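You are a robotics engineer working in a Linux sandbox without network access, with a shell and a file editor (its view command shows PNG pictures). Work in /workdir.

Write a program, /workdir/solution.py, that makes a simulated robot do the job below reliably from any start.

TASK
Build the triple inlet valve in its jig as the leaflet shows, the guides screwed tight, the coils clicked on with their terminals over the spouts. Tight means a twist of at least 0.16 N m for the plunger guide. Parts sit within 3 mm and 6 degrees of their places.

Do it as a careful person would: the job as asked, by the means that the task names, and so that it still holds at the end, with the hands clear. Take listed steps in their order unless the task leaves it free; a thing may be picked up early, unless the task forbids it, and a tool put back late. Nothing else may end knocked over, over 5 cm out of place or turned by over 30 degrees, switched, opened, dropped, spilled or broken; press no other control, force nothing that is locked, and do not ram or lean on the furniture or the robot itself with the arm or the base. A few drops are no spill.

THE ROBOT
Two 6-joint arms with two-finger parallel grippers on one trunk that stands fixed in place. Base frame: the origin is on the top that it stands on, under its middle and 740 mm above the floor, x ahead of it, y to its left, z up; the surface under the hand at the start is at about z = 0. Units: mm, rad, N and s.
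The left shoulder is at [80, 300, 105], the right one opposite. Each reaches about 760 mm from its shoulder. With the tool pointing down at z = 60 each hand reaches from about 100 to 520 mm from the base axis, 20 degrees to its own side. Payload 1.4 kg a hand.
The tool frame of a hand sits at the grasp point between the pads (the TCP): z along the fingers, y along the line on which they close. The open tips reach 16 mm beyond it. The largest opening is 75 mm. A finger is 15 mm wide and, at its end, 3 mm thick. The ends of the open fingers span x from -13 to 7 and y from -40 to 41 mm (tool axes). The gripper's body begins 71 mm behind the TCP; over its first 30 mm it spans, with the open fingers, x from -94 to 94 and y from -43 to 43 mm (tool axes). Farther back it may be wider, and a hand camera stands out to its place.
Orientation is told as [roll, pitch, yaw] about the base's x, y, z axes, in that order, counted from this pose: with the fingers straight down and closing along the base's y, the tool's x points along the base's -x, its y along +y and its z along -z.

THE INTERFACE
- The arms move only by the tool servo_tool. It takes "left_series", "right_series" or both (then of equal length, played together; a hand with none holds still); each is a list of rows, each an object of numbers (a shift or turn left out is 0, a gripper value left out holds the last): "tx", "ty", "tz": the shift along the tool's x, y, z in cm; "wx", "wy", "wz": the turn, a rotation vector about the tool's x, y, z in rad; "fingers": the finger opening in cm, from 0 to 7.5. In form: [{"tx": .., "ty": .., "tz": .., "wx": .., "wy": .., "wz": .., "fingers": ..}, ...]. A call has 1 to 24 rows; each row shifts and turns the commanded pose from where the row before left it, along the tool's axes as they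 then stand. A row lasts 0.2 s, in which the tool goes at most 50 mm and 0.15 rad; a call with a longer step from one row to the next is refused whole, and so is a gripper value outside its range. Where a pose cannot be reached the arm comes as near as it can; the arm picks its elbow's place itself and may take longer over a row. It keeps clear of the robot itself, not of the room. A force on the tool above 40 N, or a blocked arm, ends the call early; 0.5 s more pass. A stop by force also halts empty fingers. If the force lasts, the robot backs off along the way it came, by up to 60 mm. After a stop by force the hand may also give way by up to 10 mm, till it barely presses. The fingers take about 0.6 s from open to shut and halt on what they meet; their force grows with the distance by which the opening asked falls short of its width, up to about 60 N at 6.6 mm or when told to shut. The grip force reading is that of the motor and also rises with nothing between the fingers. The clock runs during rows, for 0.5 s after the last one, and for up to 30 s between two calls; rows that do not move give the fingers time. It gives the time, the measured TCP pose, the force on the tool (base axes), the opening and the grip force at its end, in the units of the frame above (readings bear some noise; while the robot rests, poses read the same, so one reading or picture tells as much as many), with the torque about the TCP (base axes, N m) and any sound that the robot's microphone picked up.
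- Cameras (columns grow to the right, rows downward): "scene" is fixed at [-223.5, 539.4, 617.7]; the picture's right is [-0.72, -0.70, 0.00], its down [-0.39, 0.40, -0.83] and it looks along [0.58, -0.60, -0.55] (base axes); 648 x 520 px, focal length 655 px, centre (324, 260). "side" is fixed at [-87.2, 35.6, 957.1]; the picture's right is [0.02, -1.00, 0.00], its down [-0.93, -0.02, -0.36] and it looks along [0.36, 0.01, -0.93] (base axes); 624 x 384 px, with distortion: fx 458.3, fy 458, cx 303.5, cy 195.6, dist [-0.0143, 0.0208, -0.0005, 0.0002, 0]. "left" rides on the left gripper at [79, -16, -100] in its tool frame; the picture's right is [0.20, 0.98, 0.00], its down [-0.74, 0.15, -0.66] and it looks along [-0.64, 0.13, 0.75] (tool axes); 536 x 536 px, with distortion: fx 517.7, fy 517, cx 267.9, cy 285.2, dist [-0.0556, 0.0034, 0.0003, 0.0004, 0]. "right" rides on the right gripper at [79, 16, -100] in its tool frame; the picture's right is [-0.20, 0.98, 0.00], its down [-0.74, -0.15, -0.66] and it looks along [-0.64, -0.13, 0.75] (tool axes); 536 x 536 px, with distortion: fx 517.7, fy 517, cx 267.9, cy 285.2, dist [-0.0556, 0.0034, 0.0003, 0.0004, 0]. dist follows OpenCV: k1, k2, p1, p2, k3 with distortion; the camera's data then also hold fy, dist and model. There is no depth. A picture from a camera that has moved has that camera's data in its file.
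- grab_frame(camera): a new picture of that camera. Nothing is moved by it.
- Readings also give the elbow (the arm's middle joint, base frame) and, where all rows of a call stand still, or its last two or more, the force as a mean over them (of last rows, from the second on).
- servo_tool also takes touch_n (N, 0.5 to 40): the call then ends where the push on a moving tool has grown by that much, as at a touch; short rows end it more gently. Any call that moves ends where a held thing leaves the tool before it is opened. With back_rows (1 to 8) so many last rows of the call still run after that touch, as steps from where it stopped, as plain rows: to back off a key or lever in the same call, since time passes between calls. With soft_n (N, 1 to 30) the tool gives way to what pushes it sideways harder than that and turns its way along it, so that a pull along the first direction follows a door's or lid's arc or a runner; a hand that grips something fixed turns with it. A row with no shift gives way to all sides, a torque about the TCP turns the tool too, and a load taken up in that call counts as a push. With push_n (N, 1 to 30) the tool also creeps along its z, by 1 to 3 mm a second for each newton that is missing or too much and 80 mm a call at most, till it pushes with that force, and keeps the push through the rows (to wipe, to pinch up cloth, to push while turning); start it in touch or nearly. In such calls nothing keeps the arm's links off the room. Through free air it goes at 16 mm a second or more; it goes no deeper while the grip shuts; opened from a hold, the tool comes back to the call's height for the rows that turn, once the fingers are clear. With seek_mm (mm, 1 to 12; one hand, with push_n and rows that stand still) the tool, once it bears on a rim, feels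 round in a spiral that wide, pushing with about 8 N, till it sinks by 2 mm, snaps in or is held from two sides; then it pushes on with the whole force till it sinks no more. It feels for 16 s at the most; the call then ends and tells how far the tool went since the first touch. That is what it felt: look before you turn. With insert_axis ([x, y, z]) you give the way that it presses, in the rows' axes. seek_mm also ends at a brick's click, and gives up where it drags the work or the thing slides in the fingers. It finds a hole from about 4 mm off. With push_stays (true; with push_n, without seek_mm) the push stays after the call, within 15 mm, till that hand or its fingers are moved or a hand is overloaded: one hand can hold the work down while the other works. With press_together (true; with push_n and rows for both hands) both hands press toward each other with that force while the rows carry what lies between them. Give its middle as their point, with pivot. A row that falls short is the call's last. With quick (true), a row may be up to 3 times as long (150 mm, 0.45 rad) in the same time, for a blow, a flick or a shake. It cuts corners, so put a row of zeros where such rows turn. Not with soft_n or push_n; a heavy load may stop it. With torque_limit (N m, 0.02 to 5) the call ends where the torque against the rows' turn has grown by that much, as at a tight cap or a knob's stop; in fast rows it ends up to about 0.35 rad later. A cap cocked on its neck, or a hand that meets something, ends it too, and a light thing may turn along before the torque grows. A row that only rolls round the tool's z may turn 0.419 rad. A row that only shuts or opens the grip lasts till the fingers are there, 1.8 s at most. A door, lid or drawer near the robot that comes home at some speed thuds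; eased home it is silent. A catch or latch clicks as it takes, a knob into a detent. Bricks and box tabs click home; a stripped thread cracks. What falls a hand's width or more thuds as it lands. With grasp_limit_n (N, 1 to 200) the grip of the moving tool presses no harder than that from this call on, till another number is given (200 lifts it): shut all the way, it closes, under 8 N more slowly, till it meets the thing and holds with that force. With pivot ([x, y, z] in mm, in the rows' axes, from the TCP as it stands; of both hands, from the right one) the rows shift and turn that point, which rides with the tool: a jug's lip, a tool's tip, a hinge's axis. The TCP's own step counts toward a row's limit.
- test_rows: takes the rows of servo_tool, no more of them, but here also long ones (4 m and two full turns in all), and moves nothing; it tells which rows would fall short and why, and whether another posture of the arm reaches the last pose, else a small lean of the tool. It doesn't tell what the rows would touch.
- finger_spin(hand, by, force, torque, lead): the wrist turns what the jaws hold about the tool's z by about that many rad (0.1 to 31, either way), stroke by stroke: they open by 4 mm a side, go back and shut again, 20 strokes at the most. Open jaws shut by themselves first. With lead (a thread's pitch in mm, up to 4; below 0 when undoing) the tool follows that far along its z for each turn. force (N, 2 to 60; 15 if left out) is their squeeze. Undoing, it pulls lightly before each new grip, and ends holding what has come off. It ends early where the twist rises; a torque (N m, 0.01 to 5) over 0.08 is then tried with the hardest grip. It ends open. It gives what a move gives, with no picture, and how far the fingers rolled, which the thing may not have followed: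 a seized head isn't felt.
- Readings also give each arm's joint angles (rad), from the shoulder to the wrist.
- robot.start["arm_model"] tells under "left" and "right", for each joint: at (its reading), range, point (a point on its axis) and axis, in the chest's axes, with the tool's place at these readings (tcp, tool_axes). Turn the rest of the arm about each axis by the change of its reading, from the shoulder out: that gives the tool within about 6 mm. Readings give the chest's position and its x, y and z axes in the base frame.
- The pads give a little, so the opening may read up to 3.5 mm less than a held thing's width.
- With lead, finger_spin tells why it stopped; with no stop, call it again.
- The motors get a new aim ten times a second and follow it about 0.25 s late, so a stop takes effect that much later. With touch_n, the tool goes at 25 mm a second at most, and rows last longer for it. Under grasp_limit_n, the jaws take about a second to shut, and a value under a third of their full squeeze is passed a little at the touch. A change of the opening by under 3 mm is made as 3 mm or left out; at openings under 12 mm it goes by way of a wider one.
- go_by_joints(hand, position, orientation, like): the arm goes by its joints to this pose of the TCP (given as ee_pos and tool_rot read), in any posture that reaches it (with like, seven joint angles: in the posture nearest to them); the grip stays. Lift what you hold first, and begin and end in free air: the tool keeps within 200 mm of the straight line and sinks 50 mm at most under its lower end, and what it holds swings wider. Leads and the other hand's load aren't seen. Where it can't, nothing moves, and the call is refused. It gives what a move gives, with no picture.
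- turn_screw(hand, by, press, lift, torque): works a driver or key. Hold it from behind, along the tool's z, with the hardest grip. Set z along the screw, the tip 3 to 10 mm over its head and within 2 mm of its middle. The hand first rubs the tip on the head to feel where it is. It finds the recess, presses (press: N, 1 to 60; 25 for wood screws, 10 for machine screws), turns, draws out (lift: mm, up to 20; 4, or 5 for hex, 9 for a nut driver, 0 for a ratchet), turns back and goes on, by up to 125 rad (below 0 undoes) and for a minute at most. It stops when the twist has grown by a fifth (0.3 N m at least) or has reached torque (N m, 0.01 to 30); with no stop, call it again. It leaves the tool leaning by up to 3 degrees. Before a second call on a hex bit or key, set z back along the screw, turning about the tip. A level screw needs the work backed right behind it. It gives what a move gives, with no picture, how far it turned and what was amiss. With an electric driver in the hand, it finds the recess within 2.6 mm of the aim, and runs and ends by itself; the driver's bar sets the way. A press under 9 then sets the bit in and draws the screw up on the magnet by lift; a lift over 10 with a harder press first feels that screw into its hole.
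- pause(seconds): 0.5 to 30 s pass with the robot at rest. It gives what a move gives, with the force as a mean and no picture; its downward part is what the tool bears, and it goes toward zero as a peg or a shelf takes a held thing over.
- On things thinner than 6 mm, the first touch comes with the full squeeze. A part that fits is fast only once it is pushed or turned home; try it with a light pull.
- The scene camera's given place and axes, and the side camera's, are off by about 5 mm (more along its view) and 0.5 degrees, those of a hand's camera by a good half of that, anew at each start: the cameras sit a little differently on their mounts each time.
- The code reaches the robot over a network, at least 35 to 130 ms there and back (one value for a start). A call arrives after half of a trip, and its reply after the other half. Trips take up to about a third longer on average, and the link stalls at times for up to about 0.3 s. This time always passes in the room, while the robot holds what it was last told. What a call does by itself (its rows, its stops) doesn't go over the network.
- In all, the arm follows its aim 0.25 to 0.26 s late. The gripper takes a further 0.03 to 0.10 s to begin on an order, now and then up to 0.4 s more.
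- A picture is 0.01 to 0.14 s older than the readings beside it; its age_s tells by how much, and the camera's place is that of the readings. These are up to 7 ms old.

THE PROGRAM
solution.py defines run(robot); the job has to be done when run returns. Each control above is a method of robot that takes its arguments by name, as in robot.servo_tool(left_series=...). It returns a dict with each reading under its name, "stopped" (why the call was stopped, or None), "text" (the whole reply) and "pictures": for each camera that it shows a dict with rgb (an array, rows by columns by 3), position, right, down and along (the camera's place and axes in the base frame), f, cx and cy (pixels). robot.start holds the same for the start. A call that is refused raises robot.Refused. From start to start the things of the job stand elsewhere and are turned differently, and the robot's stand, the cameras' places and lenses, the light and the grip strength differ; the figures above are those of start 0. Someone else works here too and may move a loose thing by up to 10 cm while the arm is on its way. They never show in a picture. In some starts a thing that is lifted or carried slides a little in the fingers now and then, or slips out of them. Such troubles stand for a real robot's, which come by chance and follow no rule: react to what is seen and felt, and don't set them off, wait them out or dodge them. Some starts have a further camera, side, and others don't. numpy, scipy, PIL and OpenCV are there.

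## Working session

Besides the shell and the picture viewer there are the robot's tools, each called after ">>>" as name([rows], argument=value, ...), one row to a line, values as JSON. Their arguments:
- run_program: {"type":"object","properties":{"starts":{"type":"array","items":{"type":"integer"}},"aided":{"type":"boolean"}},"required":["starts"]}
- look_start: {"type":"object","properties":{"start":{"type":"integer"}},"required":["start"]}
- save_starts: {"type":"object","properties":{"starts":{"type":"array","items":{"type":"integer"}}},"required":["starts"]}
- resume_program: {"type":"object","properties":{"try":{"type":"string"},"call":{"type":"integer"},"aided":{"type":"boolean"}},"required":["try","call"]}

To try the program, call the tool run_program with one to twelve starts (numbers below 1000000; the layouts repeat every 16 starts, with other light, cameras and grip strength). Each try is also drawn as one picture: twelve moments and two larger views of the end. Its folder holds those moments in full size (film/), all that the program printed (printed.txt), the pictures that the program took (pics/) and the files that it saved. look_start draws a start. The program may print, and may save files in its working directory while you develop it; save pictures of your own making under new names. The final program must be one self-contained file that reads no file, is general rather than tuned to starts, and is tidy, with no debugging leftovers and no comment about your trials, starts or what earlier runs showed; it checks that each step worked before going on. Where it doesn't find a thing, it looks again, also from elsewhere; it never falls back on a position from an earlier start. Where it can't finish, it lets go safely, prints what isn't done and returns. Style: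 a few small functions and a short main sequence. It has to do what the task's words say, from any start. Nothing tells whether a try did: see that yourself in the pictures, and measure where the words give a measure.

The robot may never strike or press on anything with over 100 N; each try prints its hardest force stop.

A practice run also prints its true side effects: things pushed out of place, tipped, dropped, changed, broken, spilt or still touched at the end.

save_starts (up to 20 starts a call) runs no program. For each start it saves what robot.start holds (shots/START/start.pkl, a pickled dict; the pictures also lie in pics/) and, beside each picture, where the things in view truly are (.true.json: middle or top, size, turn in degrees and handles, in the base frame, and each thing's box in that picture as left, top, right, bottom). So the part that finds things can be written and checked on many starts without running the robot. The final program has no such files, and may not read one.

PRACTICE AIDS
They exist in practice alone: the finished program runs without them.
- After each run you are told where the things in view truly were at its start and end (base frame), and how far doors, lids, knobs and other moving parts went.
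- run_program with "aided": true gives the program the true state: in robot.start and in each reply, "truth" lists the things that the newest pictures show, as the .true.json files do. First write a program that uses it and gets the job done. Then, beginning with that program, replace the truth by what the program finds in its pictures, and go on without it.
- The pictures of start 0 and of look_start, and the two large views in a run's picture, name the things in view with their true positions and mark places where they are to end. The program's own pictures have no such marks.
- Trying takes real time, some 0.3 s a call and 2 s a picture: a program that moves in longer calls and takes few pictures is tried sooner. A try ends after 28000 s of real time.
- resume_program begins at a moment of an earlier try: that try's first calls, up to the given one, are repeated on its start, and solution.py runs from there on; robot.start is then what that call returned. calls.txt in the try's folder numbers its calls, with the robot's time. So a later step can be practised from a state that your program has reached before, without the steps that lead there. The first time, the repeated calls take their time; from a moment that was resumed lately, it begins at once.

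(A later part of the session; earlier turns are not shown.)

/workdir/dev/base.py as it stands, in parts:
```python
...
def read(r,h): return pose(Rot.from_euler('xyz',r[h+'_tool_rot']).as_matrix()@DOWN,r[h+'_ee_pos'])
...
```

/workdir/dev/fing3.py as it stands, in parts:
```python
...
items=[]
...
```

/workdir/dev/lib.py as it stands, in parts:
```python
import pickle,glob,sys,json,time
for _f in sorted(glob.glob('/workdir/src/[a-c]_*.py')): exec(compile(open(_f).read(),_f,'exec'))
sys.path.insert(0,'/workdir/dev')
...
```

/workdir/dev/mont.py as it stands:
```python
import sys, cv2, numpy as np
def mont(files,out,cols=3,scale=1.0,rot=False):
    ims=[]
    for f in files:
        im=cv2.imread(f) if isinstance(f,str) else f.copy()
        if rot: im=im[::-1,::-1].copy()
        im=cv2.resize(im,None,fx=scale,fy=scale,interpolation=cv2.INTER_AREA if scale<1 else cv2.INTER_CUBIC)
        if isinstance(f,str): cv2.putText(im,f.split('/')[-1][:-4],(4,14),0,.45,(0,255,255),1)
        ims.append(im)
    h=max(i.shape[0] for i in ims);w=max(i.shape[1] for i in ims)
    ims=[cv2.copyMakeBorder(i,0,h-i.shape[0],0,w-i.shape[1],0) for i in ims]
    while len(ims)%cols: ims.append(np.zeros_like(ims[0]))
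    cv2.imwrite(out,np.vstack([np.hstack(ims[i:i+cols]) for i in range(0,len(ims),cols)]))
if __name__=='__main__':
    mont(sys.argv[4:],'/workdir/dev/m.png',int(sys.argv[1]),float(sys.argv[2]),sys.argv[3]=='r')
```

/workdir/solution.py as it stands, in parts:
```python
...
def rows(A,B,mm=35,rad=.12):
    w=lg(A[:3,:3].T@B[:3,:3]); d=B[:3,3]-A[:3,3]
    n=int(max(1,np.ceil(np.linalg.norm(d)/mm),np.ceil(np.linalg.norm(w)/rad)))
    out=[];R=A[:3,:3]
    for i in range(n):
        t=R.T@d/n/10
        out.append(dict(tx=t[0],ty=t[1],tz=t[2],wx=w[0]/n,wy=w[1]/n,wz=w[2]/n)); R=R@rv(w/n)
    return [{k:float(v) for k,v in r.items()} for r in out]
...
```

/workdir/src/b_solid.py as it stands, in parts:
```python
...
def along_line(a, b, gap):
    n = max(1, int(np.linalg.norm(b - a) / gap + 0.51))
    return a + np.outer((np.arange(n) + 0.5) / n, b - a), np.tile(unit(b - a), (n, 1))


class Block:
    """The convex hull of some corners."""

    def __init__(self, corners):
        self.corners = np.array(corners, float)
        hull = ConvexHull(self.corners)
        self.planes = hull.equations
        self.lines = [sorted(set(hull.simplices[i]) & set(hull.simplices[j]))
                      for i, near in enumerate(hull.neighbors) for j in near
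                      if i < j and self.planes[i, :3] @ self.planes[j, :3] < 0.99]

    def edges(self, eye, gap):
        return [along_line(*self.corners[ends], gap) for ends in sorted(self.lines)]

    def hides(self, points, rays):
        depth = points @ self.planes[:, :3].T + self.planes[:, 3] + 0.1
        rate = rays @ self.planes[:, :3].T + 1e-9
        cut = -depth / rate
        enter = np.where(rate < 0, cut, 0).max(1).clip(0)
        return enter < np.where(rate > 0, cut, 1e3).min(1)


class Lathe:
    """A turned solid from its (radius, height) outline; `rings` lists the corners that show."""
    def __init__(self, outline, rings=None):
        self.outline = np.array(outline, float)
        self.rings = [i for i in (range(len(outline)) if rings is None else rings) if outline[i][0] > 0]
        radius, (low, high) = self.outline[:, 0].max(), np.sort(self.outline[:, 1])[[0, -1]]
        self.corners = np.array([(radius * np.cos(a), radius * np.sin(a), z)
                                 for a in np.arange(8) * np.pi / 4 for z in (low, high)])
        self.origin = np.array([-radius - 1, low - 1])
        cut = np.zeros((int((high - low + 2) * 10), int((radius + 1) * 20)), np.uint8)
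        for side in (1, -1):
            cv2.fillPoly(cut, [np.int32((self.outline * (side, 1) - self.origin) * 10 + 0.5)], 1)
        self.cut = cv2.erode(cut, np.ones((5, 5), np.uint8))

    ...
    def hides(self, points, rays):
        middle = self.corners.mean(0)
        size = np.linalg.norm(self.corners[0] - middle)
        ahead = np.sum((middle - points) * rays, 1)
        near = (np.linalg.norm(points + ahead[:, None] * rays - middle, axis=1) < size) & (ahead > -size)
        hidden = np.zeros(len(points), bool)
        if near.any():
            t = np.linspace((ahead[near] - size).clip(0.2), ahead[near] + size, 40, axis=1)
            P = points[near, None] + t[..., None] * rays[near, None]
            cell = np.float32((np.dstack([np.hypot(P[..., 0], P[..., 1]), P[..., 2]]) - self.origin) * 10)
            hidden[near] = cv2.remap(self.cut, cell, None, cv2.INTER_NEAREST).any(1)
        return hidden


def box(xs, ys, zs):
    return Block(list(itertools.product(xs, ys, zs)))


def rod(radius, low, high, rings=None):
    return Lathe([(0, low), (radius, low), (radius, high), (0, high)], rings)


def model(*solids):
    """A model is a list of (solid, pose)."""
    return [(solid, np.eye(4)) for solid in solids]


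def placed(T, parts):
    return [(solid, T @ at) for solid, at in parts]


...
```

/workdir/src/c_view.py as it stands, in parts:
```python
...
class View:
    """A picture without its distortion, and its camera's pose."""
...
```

```bash
cd /workdir; ls start0/pics shots/0 shots/0/pics; python3 -c "
import pickle,json,numpy as np
s=pickle.load(open('shots/0/start.pkl','rb'))
print({k:v for k,v in s.items() if k not in('pictures','text')})
print(s['text'][:1500])
"; cat shots/0/pics/*side*.true.json | head -c 3500; cat dev/fing3.py; python3 -c "
import pickle;print(pickle.load(open('/workdir/dev/fingp.pkl','rb')))"
```

```text
shots/0:
pics
start.pkl

shots/0/pics:
000_left.json
000_left.png
000_left.true.json
000_right.json
000_right.png
000_right.true.json
000_scene.json
000_scene.png
000_scene.true.json
000_side.json
000_side.png
000_side.true.json

start0/pics:
000_left.json
000_left.png
000_right.json
000_right.png
000_scene.json
000_scene.png
000_side.json
000_side.png
{'stopped': None, 'clock': 0.0, 'left_ee_pos': [396.0, 295.8, 112.9], 'left_tool_rot': [-0.007, 0.019, 0.003], 'left_force': [0.9, -0.3, -0.8], 'left_torque': [-0.03, 0.01, -0.01], 'left_width': 75.0, 'left_grip_force': 0.0, 'left_joint angles': [0.009, 0.442, 0.0, 1.337, 1.384, 1.564, 0.01], 'left_elbow': [192.9, 298.9, 344.0], 'right_ee_pos': [396.9, -295.2, 119.5], 'right_tool_rot': [0.007, 0.03, 0.0], 'right_force': [-0.3, 0.2, 0.5], 'right_torque': [-0.01, -0.03, 0.01], 'right_width': 75.0, 'right_grip_force': 0.2, 'right_joint angles': [0.009, 0.457, 0.0, 1.288, 1.426, 1.564, 0.009], 'right_elbow': [197.0, -299.0, 341.9], 'chest position': [-0.1, -0.1, 105.0], 'chest axes': [[1.0, 0.0, 0.0], [0.0, 1.0, 0.0], [0.0, 0.0, 1.0]], 'arm_model': {'left': {'at': [0.00803, 0.4407, 0.0, 1.33675, 1.38405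, 1.56416, 0.01117], 'range': [[-2.58309, 3.01942], [-1.53589, 2.05949], [0.0, 0.0], [0.03491, 3.05433], [-1.53589, 1.53589], [0.03491, 3.10669], [-2.05949, 2.05949]], 'point': [[60.0, 300.0, -40.9], [80.0, 299.8, 0.0], [80.0, 299.8, 0.0], [192.6, 298.9, 238.8], [444.7, 296.9, 247.2], [482.7, 296.6, 172.5], [442.5, 296.7, 138.0]], 'axis': [[0.0, 0.0, -1.0], [0.0081, 1.0, 0.0], [0.0, 0.0, 0.0], [0.0081, 1.0, 0.0], [0.0081, 1.0, 0.0], [0.9998, -0.0081, -0.0199], [0.02, 0.0065, 0.9998]], 'slides': [False, False, False, False, False, False, False], 'tcp': [395.9, 295.7, 7.9], 'tool_axes': [[-0.9998, -0.0031, 0.02], [-0.0032, 1.0, -0.0064], [-0.02, -0.0065, -0.9998]]}, 'right': {'at': [0.00942, 0.4571, 0.0, 1.28875, 1.42576, 1.56399, 0.0089], 'range': [[-2.58309, 3.01942], [-1.53589, 2.05949], [0.0, 0.0], [0.03491, 3.05433], [-1.53589, 1.53589], [0.03491, 3.10669], [-2.05949, 2.05949]], 'point': [[60.0, -300.0, -40.9], [80.0, -299.8, 0.0], [80.0, -299.8, 0.0], [196.5, -298.7, 236.9], [448.2, -296.3, 253.3], [485.5, -296.0, 178.2], [444.9, -296.1, 144.1]], 'axis': [[0.0, 0.0, 1.0], [-0.0095, 1.0, 0.0], [0.0, 0.0, 0.0], [-0.0095, 1.0, 0.0], [-0.0095, 1.0, 0.0], [-0.9995, -0.0095, 0.0301], [-0.0301, 0.0064, -0.9995]], 'slides': [False, False, False, False, False, False, False], 'tcp': [397.0, -295.3, 14.5], 'tool_axes': [[-0.9995, -0.0006, 0.0301], [-0.0004, 1.0, 0.0065], [-0.0301, 0.0064, -0.9995]]}}}
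clock: 0.0
left_ee_pos: [396.0, 295.8, 112.9]
left_tool_rot: [-0.007, 0.019, 0.003]
left_force: [0.9, -0.3, -0.8]
left_torque: [-0.03, 0.01, -0.01]
left_width: 75.0
left_grip_force: 0.0
left_joint angles: [0.009, 0.442, 0.0, 1.337, 1.384, 1.564, 0.01]
left_elbow: [192.9, 298.9, 344.0]
right_ee_pos: [396.9, -295.2, 119.5]
right_tool_rot: [0.007, 0.03, 0.0]
right_force: [-0.3, 0.2, 0.5]
right_torque: [-0.01, -0.03, 0.01]
right_width: 75.0
right_grip_force: 0.2
right_joint angles: [0.009, 0.457, 0.0, 1.288, 1.426, 1.564, 0.009]
right_elbow: [197.0, -299.0, 341.9]
chest position: [-0.1, -0.1, 105.0]
chest axes: [[1.0, 0.0, 0.0], [0.0, 1.0, 0.0], [0.0, 0.0, 1.0]]
{"time_s": 0.0, "things": [{"name": "valve body", "centre": [411.0, 148.0, 17.0], "size": [150.0, 75.0, 34.0], "yaw": 88.0, "tilt": 0, "foot_top_z": [0.0, 34.0], "box": [227, 122, 293, 155]}, {"name": "diaphragm", "centre": [306.0, 261.0, 10.0], "size": [22.0, 22.0, 19.0], "yaw": 57.0, "tilt": 0, "foot_top_z": [0.0, 19.0], "box": [203, 174, 212, 185]}, {"name": "plunger", "centre": [225.0, -215.0, 20.0], "size": [6.0, 6.0, 30.0], "yaw": -90.0, "tilt": 0, "foot_top_z": [5.0, 35.0]}, {"name": "diaphragm", "centre": [341.0, 316.0, 10.0], "size": [22.0, 22.0, 19.0], "yaw": 179.0, "tilt": 0, "foot_top_z": [0.0, 19.0], "box": [180, 160, 190, 170]}, {"name": "plunger", "centre": [265.0, -215.0, 20.0], "size": [6.0, 6.0, 30.0], "yaw": -90.0, "tilt": 0, "foot_top_z": [5.0, 35.0]}, {"name": "diaphragm", "centre": [85.0, -32.0, 10.0], "size": [22.0, 22.0, 19.0], "yaw": 27.0, "tilt": 0, "foot_top_z": [0.0, 19.0], "box": [333, 275, 345, 286]}, {"name": "plunger", "centre": [305.0, -215.0, 20.0], "size": [6.0, 6.0, 30.0], "yaw": -90.0, "tilt": 0, "foot_top_z": [5.0, 35.0]}, {"name": "plunger guide", "centre": [2.0, -111.0, 14.0],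 "size": [37.0, 37.0, 51.0], "yaw": 14.0, "tilt": 109, "foot_top_z": [-12.0, 39.0], "box": [372, 310, 392, 338]}, {"name": "coil", "centre": [375.0, -294.0, 12.0], "size": [29.0, 40.0, 24.0], "yaw": 89.0, "tilt": 0, "foot_top_z": [0.0, 24.0], "box": [445, 146, 462, 165]}, {"name": "plunger guide", "centre": [343.0, 16.0, 14.0], "size": [37.0, 37.0, 51.0], "yaw": -43.0, "tilt": 109, "foot_top_z": [-12.0, 39.0], "box": [304, 158, 326, 178]}, {"name": "coil", "centre": [105.0, -134.0, 12.0], "size": [29.0, 40.0, 24.0], "yaw": -143.0, "tilt": 0, "foot_top_z": [0.0, 24.0], "box": [379, 260, 400, 279]}, {"name": "plunger guide", "centre": [148.0, -72.0, 14.0], "size": [37.0, 37.0, 51.0], "yaw": -95.0, "tilt": 109, "foot_top_z": [-12.0, 39.0], "box": [343, 239, 370, 258]}, {"name": "coil", "centre": [253.0, -328.0, 12.0], "size": [29.0, 40.0, 24.0], "yaw": 144.0, "tilt": 0, "foot_top_z": [0.0, 24.0], "box": [465, 198, 486, 218]}, {"name": "leaflet", "centre": [601.0, -79.0, 133.0], "size": [420.0, 193.0, 265.0], "yaw": -91.0, "tilt": 0, "foot_top_z": [0.0, 265.0], "box": [266, -1, 471, 110]}]}from shapes import *
items=[]
def add(pic,r,h,key):
    v=View(pic); v.screened[465:]=1; T0=inv(v.pose)@tool(r,h); cov=spread(2.5,2.5,2.5,.5,.5,.5); parts=fingers(FING,75)
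    s,T=slide(v,parts,T0,30); T,c,s=refine(v,parts,T,T0,cov,widths=(5,4,3,2,2))
    items.append(dict(view=v,T=T,prior=T0,cov=cov,i=key))
for st in range(16):
    s=pickle.load(open(f'shots/{st}/start.pkl','rb'))
    for h in ('left','right'): add(s['pictures'][h],s,h,(st,h))
p=bundle(lambda p:fingers(p,75),dict(FING),items,[k for k in FING if k not in('g','f2','z2','g0')],rounds=(3,2,2,1.5,1,1,1),sig=1.5)
E=np.array([as_step(inv(it['prior'])@it['T'])*[1,1,1,57,57,57] for it in items]); print(E[::2].mean(0),E[1::2].mean(0),E.std(0),[round(float(it['score']),2) for it in items])
ims=[draw(it['view'],fingers(p,75),it['T'],crop=False) for it in items[:2]]
for st in (9,5,4):
  L=pickle.load(open(f'runs/005_start{st}/log.pkl','rb'))
  for i in range(12):
    e=L[i];v=View(e['pic']); v.screened[465:]=1; T0=inv(v.pose)@tool(e['r'],e['h']); w=e['r'][e['h']+'_width']; parts=fingers(p,w)
    if i%6==0: s,T=slide(v,parts,T0,30)
    T,c,s=refine(v,parts,T,T0,spread(2.5,2.5,2.5,.5,.5,.5),widths=(4,2,1,1))
    if i%6<5: print(st,e['h'],w,as_step(inv(T0)@T)*[1,1,1,57,57,57],round(s,2))
    if st==9 and i in(2,): ims.append(draw(v,parts,T,crop=False))
mont(ims,'dev/m.png'); pickle.dump(p,open('dev/fingp.pkl','wb'))
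{'f0': np.float64(7.283048628956687), 'b0': np.float64(-4.64542308228579), 't0': np.float64(2.8532415768059907), 'zk': np.float64(-10.895421068209567), 'f1': np.float64(7.536333794266949), 'tk': np.float64(7.425369994798373), 'b1': np.float64(-28.30485843789807), 'z2': -48.0, 'f2': 8.0, 'f3': np.float64(7.8926473946076285), 'g': 3.0, 't2': np.float64(22.407453781504728), 'b2': np.float64(-58.84135651861743), 'g0': 0.01, 'g1': np.float64(0.7729223423724161), 'g2': np.float64(2.8542686456306536)}
```

View /workdir/start0/pics/000_scene.png

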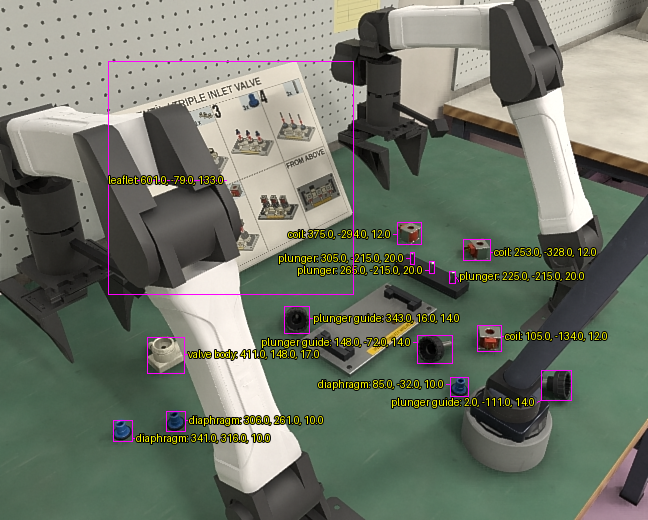

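View /workdir/dev/scene0.png

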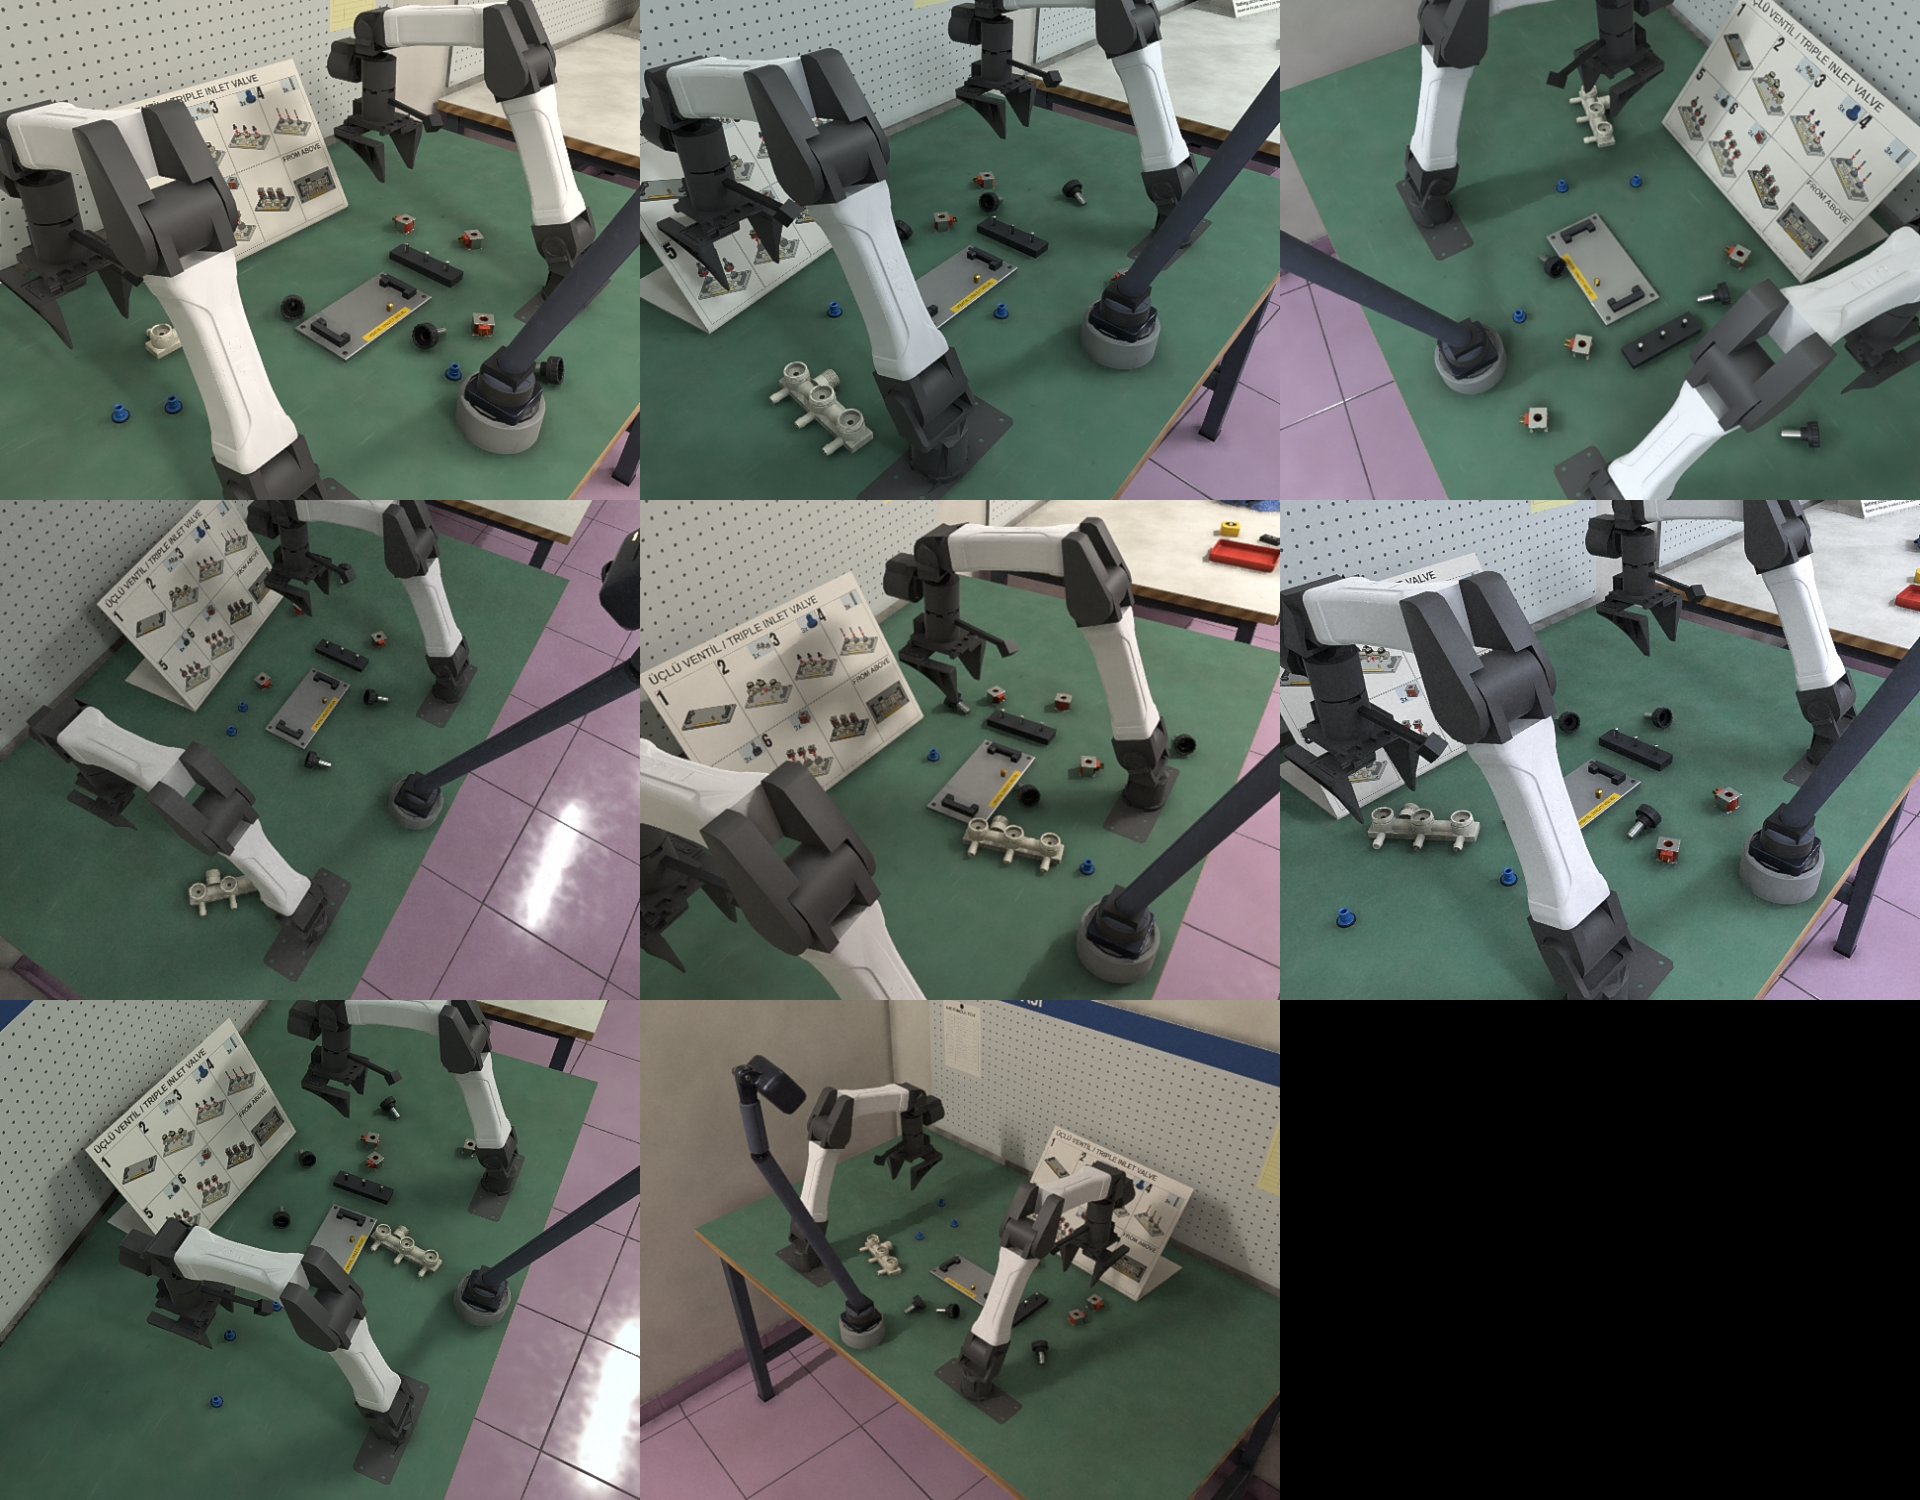

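```bash
cd /workdir; cat > src/a_geom.py <<'EOF'
"""Builds the triple inlet valve in its jig.

The parts are found by colour and then measured by fitting their edges in the hand cameras'
pictures. Every such fit also corrects the model of the arm, so that the hand can be set
against the work to a fraction of a millimetre. Units: mm, rad, N.
"""
import itertools

import cv2
import numpy as np
from scipy.linalg import block_diag
from scipy.sparse.csgraph import dijkstra
from scipy.spatial import ConvexHull
from scipy.spatial.transform import Rotation

# ---------------------------------------------------------------- poses (4 x 4)

X, Y, Z = np.eye(3)
DEG = np.pi / 180
DOWN = np.diag([-1.0, 1.0, -1.0, 1.0])


class Trouble(Exception):
    """A step that did not work out."""


def pose(axes=np.eye(3), at=(0, 0, 0)):
    T = np.eye(4)
    T[:3, :3], T[:3, 3] = axes, at
    return T


def shift(x=0.0, y=0.0, z=0.0):
    return pose(at=(x, y, z))


def turn(vector):
    return pose(cv2.Rodrigues(np.array(vector, float))[0])


def turns(axis, angles):
    """Turns about one of the coordinate axes, for an array of angles."""
    T = np.tile(np.eye(4), np.shape(angles) + (1, 1))
    i, j = (np.argmax(axis) + 1) % 3, (np.argmax(axis) + 2) % 3
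    T[..., i, i] = T[..., j, j] = np.cos(angles)
    T[..., j, i], T[..., i, j] = np.sin(angles), -np.sin(angles)
    return T


def inv(T):
    return pose(T[:3, :3].T, -T[:3, :3].T @ T[:3, 3])


def apply(T, points):
    points = np.asarray(points, float)
    return points @ np.swapaxes(T[..., :3, :3], -1, -2) + (T[..., None, :3, 3] if points.ndim > 1 else T[..., :3, 3])


def step(six):
    """The pose of a shift and a rotation vector."""
    return shift(*six[:3]) @ turn(six[3:])


def as_step(T):
    return np.r_[T[:3, 3], Rotation.from_matrix(T[:3, :3]).as_rotvec()]


def norm(v):
    return np.linalg.norm(v, axis=-1)


def unit(v):
    return v / (norm(v)[..., None] + 1e-12)


def spread(*sigmas):
    """Covariance of a pose from three sigmas in mm and three in degrees."""
    return np.diag(np.square(np.r_[sigmas[:3], np.radians(sigmas[3:])]))


def adjoint(T):
    """Carries a small step from the frame T into its parent frame."""
    R = T[:3, :3]
    return np.block([[R, np.cross(T[:3, 3], R.T).T], [np.zeros((3, 3)), R]])


EOF
python3 - <<'EOF'
s=open('/workdir/src/b_solid.py').read()
s=s.replace("""        self.corners = np.array([(radius * np.cos(a), radius * np.sin(a), z)
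                                 for a in np.arange(8) * np.pi / 4 for z in (low, high)])
""","""        self.corners = np.array([(r * np.cos(a), r * np.sin(a), z)
                                 for a in np.arange(10) * np.pi / 5 for r, z in outline if r > 0])
        self.middle, self.size = Z * (low + high) / 2, np.hypot(radius, (high - low) / 2)
""")
s=s.replace("""        middle = self.corners.mean(0)
        size = np.linalg.norm(self.corners[0] - middle)
        ahead = np.sum((middle - points) * rays, 1)
        near = (np.linalg.norm(points + ahead[:, None] * rays - middle, axis=1) < size) & (ahead > -size)
""","""        ahead = np.sum((self.middle - points) * rays, 1)
        near = (norm(points + ahead[:, None] * rays - self.middle) < self.size) & (ahead > -self.size)
""")
s=s.replace("np.linspace((ahead[near] - size).clip(0.2), ahead[near] + size, 40, axis=1)","np.linspace((ahead[near] - self.size).clip(0.2), ahead[near] + self.size, 40, axis=1)")
s=s.replace("int(np.linalg.norm(b - a)","int(norm(b - a)")
s=s.replace('''    """The convex hull of some corners."""

    def __init__(self, corners):
''','''    """The convex hull of some corners; `lines` lists the pairs of them whose edges show."""

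    def __init__(self, corners, lines=None):
''').replace("""        self.lines = [sorted(set(hull.simplices[i]) & set(hull.simplices[j]))
                      for i, near in enumerate(hull.neighbors) for j in near
                      if i < j and self.planes[i, :3] @ self.planes[j, :3] < 0.99]
""","""        self.lines = lines if lines is not None else [
            sorted(set(hull.simplices[i]) & set(hull.simplices[j])) for i, near in enumerate(hull.neighbors)
            for j in near if i < j and self.planes[i, :3] @ self.planes[j, :3] < 0.99]
""").replace("along_line(*self.corners[ends], gap) for ends in sorted(self.lines)]","along_line(self.corners[a], self.corners[b], gap) for a, b in sorted(self.lines)]")
open('/workdir/src/b_solid.py','w').write(s)
EOF
cat > src/d_parts.py <<'EOF'
# ---------------------------------------------------------------- the things of the job

PITCH = 55.0
ALONG_X = turn(Y * 90 * DEG)
ALONG_Y = turn(X * -90 * DEG)
LYING = shift(0, 0, 20) @ turn(Y * 109 * DEG) @ shift(0, 0, -7)


def jig_model():
    """The plate with its label, cradles, screws and pin; the spouts are to point along -x."""
    parts = model(box((-49.6, 49.6), (-99.4, 99.4), (0, 8)), box((-48, -36), (-50, 50), (7, 8.05)))
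    for s in (1, -1):
        bar = [(75.8, 8), (87.8, 8), (87.8, 20), (78.3, 20), (75.8, 17.4)]
        parts += model(Block([(x, s * y, z) for x in (-28.8, 28.8) for y, z in bar]))
        for t in (1, -1):
            cheek = [(16.8, 8), (28.8, 8), (28.8, 20), (19.3, 20), (16.8, 17.4)]
            parts += model(Block([(t * x, s * y, z) for y in (66.8, 75.8) for x, z in cheek]))
            parts += placed(shift(t * 41, s * 91), model(rod(4.05, 7, 8.2, [2])))
    return parts + placed(shift(-24, -27.5), model(rod(4.95, 8, 19.7)))


def rack_model():
    parts = model(box((-62.4, 62.4), (-17.8, 17.8), (0, 15.8)))
    return parts + [(rod(4, 15, 15.85, [2]), shift(x)) for x in (-40, 0, 40)]


def body_model():
    cup = model(Lathe([(0, 10.3), (14.7, 10.3), (14.5, 32.5), (13, 34), (11.8, 34), (11.8, 27), (0, 27)], [4]),
                rod(3.45, 26, 27.1, [2]))
    spout = model(Lathe([(0, 14), (5.45, 14), (5.45, 30.8), (6.15, 30.8), (4.9, 38.4), (0, 38.4)], [3, 4]))
    parts = model(box((-15.9, 15.9), (-75, 75), (0, 10.3)))
    for y in (-PITCH, 0, PITCH):
        parts += placed(shift(0, y), cup) + placed(shift(0, y, 7.5) @ inv(ALONG_X), spout)
    parts += placed(shift(0, 27.5, 15) @ ALONG_X, model(rod(12.5, 9.2, 36.4), rod(9, 35, 36.5, [2])))
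    return parts + placed(shift(0, 0, 13.3) @ ALONG_Y, model(rod(9, -PITCH, PITCH, [])))


def diaphragm_model():
    return model(Lathe([(0, 1.6), (11, 1.6), (11, 3.3), (9.06, 3.3), (9.06, 4.5), (5.85, 4.5), (5.85, 19), (5, 19),
                        (3.3, 18.3), (3.3, 8), (0, 8)], [1, 2, 4, 6, 8]))


def plunger_model():
    return model(Lathe([(0, 0), (2.2, 0), (3, 0.8), (3, 29.2), (2.2, 30), (0, 30)], [2, 4]))


def guide_model():
    return model(Lathe([(0, 25), (7.5, 25), (7.5, 9.1), (16, 9.1), (16, 0), (18.55, 0), (18.55, 14.4), (10.25, 14.4),
                        (10.25, 24.8), (6.1, 24.8), (6.1, 50.2), (5.3, 51), (0, 51)], [2, 4, 5, 6, 8, 9, 11]))


def coil_model():
    """The terminals point along -x."""
    parts = model(*(box((-12.35, 12.35), (-14.2, 14.2), zs) for zs in ((0, 1.2), (22.8, 24))),
                  rod(6.25, 23, 24.05, [2]), rod(13, 1.2, 22.8, [1]), box((-18.8, -10), (-7.9, 7.9), (9.3, 20.3)))
    for s in (1, -1):
        parts += model(box((-8.4, 8.4), (s * 13.2, s * 14.2), (1.2, 22.8)),
                       box((-26.9, -18.8), (s * 3.6, s * 4.4), (11.8, 17.3)))
    return parts


def leaflet_model():
    return model(Block([(x, y, z) for y in (-210, 210) for x, z in ((-96, 0), (96, 0), (0, 265))]))


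FINGER = [(7.3, 0, 16), (7.3, 2.85, 16), (-4.65, 0, 16), (-4.65, 2.85, 16),
          (7.55, 0.8, -10.9), (7.55, 7.4, -10.9), (-28.3, 0.8, -10.9), (-28.3, 3, -10.9),
          (8, 3, -48), (7.9, 22.4, -48), (-58.8, 2.85, -48), (-58.8, 10, -48),
          (8, 3, -68), (8, 30, -68), (-94, 3, -68), (-94, 12, -68)]
FINGERS = {side: model(*(Block(np.array(FINGER[i:i + 8]) * (1, side, 1), lines) for i, lines in
                         ((0, [(0, 1), (0, 2), (1, 5), (2, 6)]), (4, [(1, 5), (2, 6)]), (8, [])))) for side in (1, -1)}


def fingers_model(opening):
    return [part for side in (1, -1) for part in placed(shift(0, side * opening / 2), FINGERS[side])]


def grips(tips, middle, yaws, leans):
    """Tool poses that hold a part's upright axis at the height `middle`, the lowest fingertip at `tips`."""
    found = []
    for yaw, lean in itertools.product(np.radians(yaws), np.radians(leans)):
        beyond = (middle - tips - 6 * abs(np.sin(lean))) / np.cos(lean)
        found.append(shift(0, 0, middle) @ turn(Z * yaw) @ DOWN @ turn(Y * lean) @ shift(-0.5, 0, beyond - 16))
    return np.array(found)


class Kind:
    """What is known of a sort of thing: its shape, and where and how hard it is gripped."""

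    def __init__(self, name, parts, width=0.0, squeeze=0.0, holds=(), is_round=False):
        self.name, self.parts, self.width, self.squeeze = name, parts, width, squeeze
        self.holds, self.is_round = holds, is_round
        self.spins = turns(Z, np.radians(np.arange(0, 360, 15 if is_round else 360)))
        corners = np.vstack([apply(at, solid.corners) for solid, at in parts])
        hull = ConvexHull(corners)
        self.corners, self.planes = corners[hull.vertices], np.unique(hull.equations.round(3), axis=0)
        self.middle = (corners.min(0) + corners.max(0)) / 2
        self.size, self.height = norm(corners - self.middle).max(), corners[:, 2].max()


LEANS = (0, 10, -10, 20, -20, 30, -30, 40, -40)
JIG = Kind("jig", jig_model())
RACK = Kind("rack", rack_model())
LEAFLET = Kind("leaflet", leaflet_model())
BODY = Kind("valve body", body_model(), 29, 35, grips(24.5, 30, range(0, 360, 30), LEANS))
DIAPHRAGM = Kind("diaphragm", diaphragm_model(), 11.7, 12, grips(8.5, 14.5, [0], LEANS), True)
PLUNGER = Kind("plunger", plunger_model(), 6, 20, grips(17, 24, [0], LEANS), True)
GUIDE = Kind("plunger guide", guide_model(), 20.5, 25, grips(16.5, 21.5, [0], LEANS), True)
LYING_GUIDE = Kind("plunger guide", placed(LYING, GUIDE.parts), 37, 25,
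                   grips(12, 20, (0, 180), (*LEANS, 35, -35, 44, -44)))
COIL = Kind("coil", coil_model(), 28.4, 40, grips(8, 16, (0, 180), LEANS))


EOF
cat > src/e_chain.py <<'EOF'
# ---------------------------------------------------------------- arm geometry

class Chain:
    """An arm's links. Angles: swing, shoulder, elbow and wrist pitch (downward), wrist tilt, roll."""
    AXES = np.array([Z, Y, Y, Y, Z, X])

    def __init__(self, start, hand):
        told, used = start["arm_model"][hand], [0, 1, 3, 4, 5, 6]
        chest = pose(np.transpose(start["chest axes"]), start["chest position"])
        points, axes = apply(chest, told["point"])[used], np.array(told["axis"])[used] @ chest[:3, :3].T
        tool = chest @ pose(Rotation.from_matrix(np.transpose(told["tool_axes"])).as_matrix(), told["tcp"])
        wrist = points[5] + axes[5] * (axes[5] @ (points[4] - points[5]))
        self.base = np.r_[points[0, :2], points[1, 2]]
        self.lengths = np.r_[0, norm(np.diff([self.base, *points[1:4], wrist], axis=0)), 0]
        self.tool = pose(np.c_[-Z, Y, X]) @ shift(*-apply(inv(tool), wrist))
        q = self.solve(tool)
        senses = np.sign(np.sum(self.joints(q)[1] * axes, 1))[:, None]
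        self.low, self.high = np.sort(q[:, None] + senses * (told["range"] - np.c_[told["at"]])[used]).T

    def frames(self, q):
        """The frames of the six links and of the tool, for an array of postures."""
        found = [shift(*self.base)]
        for length, axis, angles in zip(self.lengths, self.AXES, np.moveaxis(q, -1, 0)):
            found.append(found[-1] @ shift(length) @ turns(axis, angles))
        return found[1:] + [found[-1] @ self.tool]

    def joints(self, q):
        """A point on each joint's axis, and its direction."""
        links = np.array(self.frames(q)[:6])
        return links[:, :3, 3], np.einsum("jab,jb->ja", links[:, :3, :3], self.AXES)

    def jacobian(self, q):
        """The tool's step, in its own frame, for a turn of each joint."""
        tool, (points, axes) = self.frames(q)[-1], self.joints(q)
        return np.c_[np.cross(axes, tool[:3, 3] - points) @ tool[:3, :3], axes @ tool[:3, :3]].T

    def solve(self, tools):
        """The postures that give these tool poses; an elbow angle of 0 means out of reach."""
        flange = tools @ inv(self.tool)
        x, y, z = np.moveaxis(flange[..., :3, 3] - self.base, -1, 0)
        _, offset, upper, fore, hand, _ = self.lengths
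        swing = np.arctan2(y, x)
        R = turns(Z, -swing) @ flange
        pitch = np.arctan2(-R[..., 2, 0], R[..., 0, 0])
        out, down = np.hypot(x, y) - offset - hand * np.cos(pitch), -z - hand * np.sin(pitch)
        elbow = np.arccos(np.clip((out ** 2 + down ** 2 - upper ** 2 - fore ** 2) / (2 * upper * fore), -1, 1))
        shoulder = np.arctan2(down, out) - np.arctan2(fore * np.sin(elbow), upper + fore * np.cos(elbow))
        return np.stack([swing, shoulder, elbow, pitch - shoulder - elbow, np.arcsin(R[..., 1, 0].clip(-1, 1)),
                         np.arctan2(-R[..., 1, 2], R[..., 1, 1])], -1)

    def leeway(self, q):
        """How far the postures are from the joints' limits, a straight elbow and a wrist over the base."""
        _, offset, upper, fore, hand, _ = self.lengths
        out = offset + np.cos(np.cumsum(q[..., 1:4], -1)) @ (upper, fore, hand)
        return np.min([(q - self.low).min(-1), (self.high - q).min(-1), q[..., 2] / 2 - 0.15, out / 300 - 0.25], 0)


EOF
sed -i "s/\[a-c\]_\*.py/[a-e]_*.py/" dev/lib.py
cat > dev/t1.py <<'EOF'
from lib import *
for st in (9,5):
  s=pickle.load(open(f'shots/{st}/start.pkl','rb')); L=pickle.load(open(f'runs/005_start{st}/log.pkl','rb'))
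  for h in('left','right'):
    c=Chain(s,h); print(c.base,c.lengths,c.tool[:3,3],c.low,c.high)
    Q=np.array([c.solve(tool(e['r'],h)) for e in L if e['h']==h]); R=np.array([np.array(e['r'][h+'_joint angles'])[[0,1,3,4,5,6]] for e in L if e['h']==h])
    sg=np.sign([np.corrcoef(Q[:,j],R[:,j])[0,1] for j in range(6)]); print(sg,(Q-sg*R).mean(0),(Q-sg*R).std(0)*1000, Q[0])
    print(np.abs(c.frames(Q)[-1]-np.array([tool(e['r'],h) for e in L if e['h']==h])).max())
for k in(JIG,RACK,BODY,DIAPHRAGM,GUIDE,LYING_GUIDE,COIL): print(k.name,len(k.planes),len(k.corners),k.middle,k.size,k.corners[:,2].min())
for st in range(16):
    T={}
    for f in glob.glob(f'shots/{st}/pics/*.true.json'):
        for t in json.load(open(f))['things']: T[(t['name'],*t['centre'])]=t
    print(st,len(T),' '.join(f"{'G' if 'guide' in k[0] else k[0][0].upper()}({k[1]:.0f},{k[2]:.0f})" for k in sorted(T) if k[0]!='plunger'))
EOF
PYTHONPATH=dev python3 dev/t1.py
```

```text
Traceback (most recent call last):
  File "/workdir/dev/t1.py", line 1, in <module>
    from lib import *
  File "/workdir/dev/lib.py", line 2, in <module>
    for _f in sorted(glob.glob('/workdir/src/[a-e]_*.py')): exec(compile(open(_f).read(),_f,'exec'))
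                                                            ~~~~^^^^^^^^^^^^^^^^^^^^^^^^^^^^^^^^^^^^
  File "/workdir/src/a_geom.py", line 9, in <module>
    import cv2
ModuleNotFoundError: No module named 'cv2'
```

```bash
cd /workdir; echo $PYTHONPATH; python3 dev/t1.py
```

```text
[ 60.1 300.3 105.1] [  0.    20.   264.02 252.26  74.02   0.  ] [166.33   0.04 -43.96] [-3.02 -3.11 -0.21 -1.3  -1.54 -2.06] [2.58 0.49 2.81 1.78 1.54 2.06]
[-1.  1.  1.  1.  1. -1.] [-0.   -1.57 -0.24  0.24 -1.57 -0.  ] [0.7  0.95 1.1  0.93 0.69 0.68] [ 0.1  -1.52  1.47  1.61 -0.    0.1 ]
2.2737367544323206e-13
[  60.1 -299.7  105.1] [  0.    20.   264.   252.24  73.95   0.  ] [166.32   0.01 -43.94] [-2.58 -3.11 -0.21 -1.3  -1.54 -2.06] [3.02 0.49 2.81 1.78 1.54 2.06]
[ 1.  1.  1.  1. -1.  1.] [-0.   -1.57 -0.24  0.24  1.57 -0.  ] [0.78 0.69 1.24 0.85 0.76 0.88] [-0.1  -1.51  1.46  1.62 -0.   -0.1 ]
1.4210854715202004e-13
[ 60.  299.8 104.9] [  0.    20.   264.01 252.17  73.91   0.  ] [166.36   0.   -43.97] [-3.02 -3.11 -0.21 -1.3  -1.54 -2.06] [2.58 0.49 2.81 1.78 1.54 2.06]
[-1.  1.  1.  1.  1. -1.] [ 0.   -1.57 -0.24  0.24 -1.57  0.  ] [0.61 0.79 1.09 0.96 1.05 0.87] [ 0.1  -1.51  1.46  1.61 -0.01  0.1 ]
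1.7053025658242404e-13
[  60.  -300.2  104.9] [  0.    20.   264.04 252.23  73.97   0.  ] [166.34  -0.03 -44.06] [-2.58 -3.11 -0.21 -1.3  -1.54 -2.06] [3.02 0.49 2.81 1.78 1.54 2.06]
[ 1.  1.  1.  1. -1.  1.] [ 0.   -1.57 -0.24  0.24  1.57  0.  ] [0.81 1.19 1.45 1.22 0.78 0.87] [-0.1  -1.52  1.46  1.63  0.   -0.1 ]
1.7053025658242404e-13
jig 10 12 [ 0.  0. 10.] 111.53707903652489 0.0
rack 18 18 [0.   0.   7.92] 65.37129052573461 0.0
valve body 68 63 [-0.95  0.   17.  ] 78.72688549663323 0.0
diaphragm 22 30 [ 0.   0.  10.3] 14.024621207005914 1.6
plunger guide 32 40 [ 0.   0.  25.5] 31.533355355876736 0.0
plunger guide 32 40 [15.34  0.   19.93] 31.8513969328865 0.05142607964971191
coil 25 24 [-6.95  0.   12.03] 26.809151888860637 0.0
0 14 C(105,-134) C(253,-328) C(375,-294) D(85,-32) D(306,261) D(341,316) L(601,-79) G(2,-111) G(148,-72) G(343,16) V(411,148)
1 14 C(58,-123) C(380,-74) C(424,-236) D(160,54) D(161,191) D(346,209) L(569,158) G(253,-305) G(358,-185) G(409,20) V(213,341)
2 14 C(36,-130) C(148,-60) C(456,-48) D(96,35) D(283,233) D(403,176) L(619,65) G(182,97) G(348,-340) G(376,-94) V(423,353)
3 12 C(258,-346) C(422,-102) C(476,-351) D(344,202) D(413,40) D(429,-25) L(623,-166) G(184,-193) G(210,14) G(443,-500) V(213,322)
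4 14 C(159,-319) C(279,-478) C(396,-425) D(82,-109) D(310,134) D(413,-216) L(612,-110) G(45,-463) G(230,-205) G(447,-366) V(197,-95)
5 14 C(130,65) C(132,-88) C(410,30) D(140,196) D(266,225) D(368,396) L(632,80) G(191,41) G(345,-216) G(460,-105) V(423,234)
6 11 C(139,-364) C(322,-235) C(355,-292) D(353,170) D(360,390) D(403,264) L(641,-58) G(343,-400) G(439,-24) G(466,-190) V(175,-53)
7 11 C(377,-322) C(444,-324) C(464,-118) D(341,178) D(447,153) D(493,252) L(635,-176) G(132,-25) G(177,-91) G(224,-336) V(209,179)
8 11 C(113,-3) C(316,150) C(321,-31) D(5,228) D(302,300) D(316,237) L(466,283) G(134,-115) G(370,-190) G(457,-153) V(30,473)
9 14 C(76,-64) C(179,-197) C(465,-164) D(199,27) D(383,-58) D(418,9) L(646,-111) G(262,-380) G(377,-281) G(439,-102) V(456,186)
10 14 C(251,-493) C(394,-361) C(397,-195) D(176,-20) D(227,203) D(365,42) L(661,-29) G(177,-356) G(242,-143) G(441,-12) V(175,102)
11 14 C(342,-383) C(424,-542) C(503,-325) D(192,37) D(249,53) D(374,88) L(642,5) G(253,-459) G(389,-58) G(449,-175) V(213,186)
12 14 C(120,-465) C(308,-485) C(436,-383) D(185,-125) D(393,-24) D(417,49) L(626,-30) G(189,-251) G(268,-537) G(406,-171) V(389,187)
13 11 C(279,-284) C(453,-189) C(458,-309) D(306,86) D(379,308) D(459,-143) L(618,-20) G(307,-435) G(381,-69) G(575,-315) V(164,-84)
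14 14 C(200,124) C(320,-142) C(456,-55) D(222,554) D(316,553) D(375,394) L(554,214) G(81,95) G(98,-29) G(178,-16) V(188,391)
15 12 C(203,-254) C(242,-392) C(484,-112) D(444,-29) D(455,171) D(512,310) L(629,52) G(361,-303) G(452,92) G(508,-277) V(345,313)
```

```bash
cd /workdir; cat > src/f_arm.py <<'EOF'
# ---------------------------------------------------------------- what is known, and how well

class Belief:
    """One Kalman filter over the errors of the arms' models and of the things' poses."""

    def __init__(self):
        self.cov, self.owners = np.zeros((0, 0)), []

    def add(self, owner, cov):
        owner.slot = np.arange(len(cov)) + len(self.cov)
        self.cov = block_diag(self.cov, cov)
        self.owners.append(owner)

    def fade(self, slot, kept, cov):
        """Keeps only a share of what was learnt of some errors; they tend to the covariance `cov`."""
        kept = np.broadcast_to(kept, len(slot))
        self.cov[slot] *= kept[:, None]
        self.cov[:, slot] *= kept
        self.cov[np.ix_(slot, slot)] += cov * (1 - np.outer(kept, kept))

    def learn(self, H, before, after, change):
        """A pose that depends on the errors by H, of covariance `before`, was measured."""
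        gain = self.cov @ H.T @ np.linalg.inv(before)
        self.cov -= gain @ (before - after) @ gain.T
        self.cov = (self.cov + self.cov.T) / 2
        for owner in self.owners:
            owner.correct(gain[owner.slot] @ change)


# ---------------------------------------------------------------- the arms

BAND = np.array([4.5, 14, 13, 8, 8, 8]) / 1000
PLAY = np.radians([0.15, 0, 0, 0, 0.12, 0.08])
DRIFT = np.diag(np.radians([0.1, 0.07, 0.07, 0.12, 0.12, 0.15]) ** 2)


def rows_between(a, b):
    move = as_step(inv(a) @ b)
    n = int(max(norm(move[:3]) / 48, norm(move[3:]) / 0.145)) + 1
    shifts = [turn(-move[3:] * i / n)[:3, :3] @ move[:3] / (10 * n) for i in range(n)]
    return [dict(zip(("tx", "ty", "tz", "wx", "wy", "wz"), np.r_[s, move[3:] / n].tolist())) for s in shifts]


class Arm:
    """An arm, with a model of how its true pose differs from its readings."""

    def __init__(self, robot, hand, belief):
        self.robot, self.hand, self.belief, self.chain = robot, hand, belief, Chain(robot.start, hand)
        self.errors = np.zeros((5, 6))
        self.offset, self.sag, self.drift, self.stand, self.flange = self.errors
        self.sag[3:5] = 0.42 * DEG
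        belief.add(self, block_diag(np.eye(6) * (2.2 * DEG) ** 2, np.eye(6) * (0.2 * DEG) ** 2, DRIFT,
                                    spread(5, 5, 5, 1.5, 1.5, 1.5), spread(1.5, 1.5, 1.5, 0.6, 0.6, 0.6)))
        self.play, self.lead, self.q, self.load = np.zeros(6), np.array([-BAND, BAND]), None, None
        self.read(robot.start)
        self.command = self.told
        self.mount = inv(self.told) @ View(robot.start["pictures"][hand]).pose

    def correct(self, change):
        self.errors += change.reshape(5, 6)

    def read(self, reply):
        axes = Rotation.from_euler("xyz", reply[self.hand + "_tool_rot"]).as_matrix()
        self.told = pose(axes, reply[self.hand + "_ee_pos"]) @ DOWN
        self.opening, self.reply = reply[self.hand + "_width"], reply
        self.pass_through(self.chain.solve(self.told))

    def pass_through(self, q):
        moved, self.q = (0 * q if self.q is None else q - self.q), q
        self.play = np.clip(self.play - moved, -PLAY, PLAY)
        kept = np.exp(-abs(moved) / 0.08 - norm(moved) / 0.5)
        self.drift *= kept
        self.belief.fade(self.slot[12:18], kept, DRIFT)

    def torques(self, q):
        """What the hand's weight puts on the joints (N m)."""
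        points, axes = self.chain.joints(q)
        return -0.011 * np.cross(axes, apply(self.chain.frames(q)[-1], (-44, 0, -105)) - points)[:, 2]

    def slack(self, q):
        """True angles less read ones."""
        return self.offset + self.sag * self.torques(q) + self.drift + self.play

    def frames(self, q):
        """The true frames of links and tool at the readings q."""
        found = [step(self.stand) @ T for T in self.chain.frames(q + self.slack(self.q))]
        return found[:-1] + [found[-1] @ step(self.flange)]

    @property
    def tool(self):
        return self.frames(self.q)[-1]

    def solve(self, tools):
        """The readings at which the tool truly has these poses."""
        return self.chain.solve(inv(step(self.stand)) @ tools @ inv(step(self.flange))) - self.slack(self.q)

    def sensitivity(self):
        """The tool's step for a change of each of the errors."""
        J = self.chain.jacobian(self.q + self.slack(self.q))
        return np.c_[J, J * self.torques(self.q), J, adjoint(inv(self.tool)), np.eye(6)]

    def call(self, control, **arguments):
        """Runs a control; tells whether it ran to its end."""
        self.read(getattr(self.robot, control)(**arguments))
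        whole = not self.reply["stopped"] and "out of reach" not in self.reply["text"]
        if not whole:
            self.command = self.told
        return whole

    def send(self, postures, **options):
        """Commands the postures one after the other."""
        poses = [self.command, *self.chain.frames(np.array(postures))[-1]]
        rows, self.command = [row for a, b in zip(poses, poses[1:]) for row in rows_between(a, b)], poses[-1]
        return all(self.call("servo_tool", **{self.hand + "_series": rows[i:i + 24]}, **options)
                   for i in range(0, len(rows), 24))


EOF
cat > build.py <<'EOF'
import sys,glob
mods=sorted(glob.glob('/workdir/src/[a-z]_*.py'))
s=''.join(open(f).read() for f in mods)
for t in sys.argv[1:]: s+='\n\n'+open(f'/workdir/dev/{t}.py').read()
open('/workdir/solution.py','w').write(s.rstrip('\n')+'\n')
compile(s,'solution.py','exec'); print(len(s.split('\n')),'lines')
EOF
cat > dev/x_steps.py <<'EOF'
import pickle
def run(robot):
    b=Belief(); log=[]
    a=Arm(robot,'right',b)
    q0=a.chain.solve(shift(300,-100,90)@turn(Z*.9)@DOWN)
    a.send(np.linspace(a.q,q0,12))
    def go(tag,cs):
        a.send(cs); log.append((tag,np.array(cs[-1]),a.q.copy(),a.reply['clock'],a.reply['right_force'],a.reply['right_torque']))
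    go('s',[q0])
    for k in [*np.arange(0,3,.125),*np.arange(3,1,-.5),*np.arange(1,-1.5,-.125)]: go('ramp',[q0+k*BAND])
    rng=np.random.default_rng(0)
    for style in (1,2,4):
        for i in range(25):
            d=rng.choice([-1,1],6)*rng.uniform(.0005,.008,6)
            d=np.where(abs(a.q+d-q0)>.03,-d,d)
            c0=log[-1][1]; c=a.q+d+np.sign(d)*BAND
            go(('r',style,a.q+d),[c] if style==1 else [c,c] if style==2 else [c-.6*d,c-.3*d,c,c])
            if i%5==0: go('hold',[c])
    pickle.dump(log,open('log.pkl','wb'))
EOF
python3 build.py x_steps
```

```text
602 lines
```

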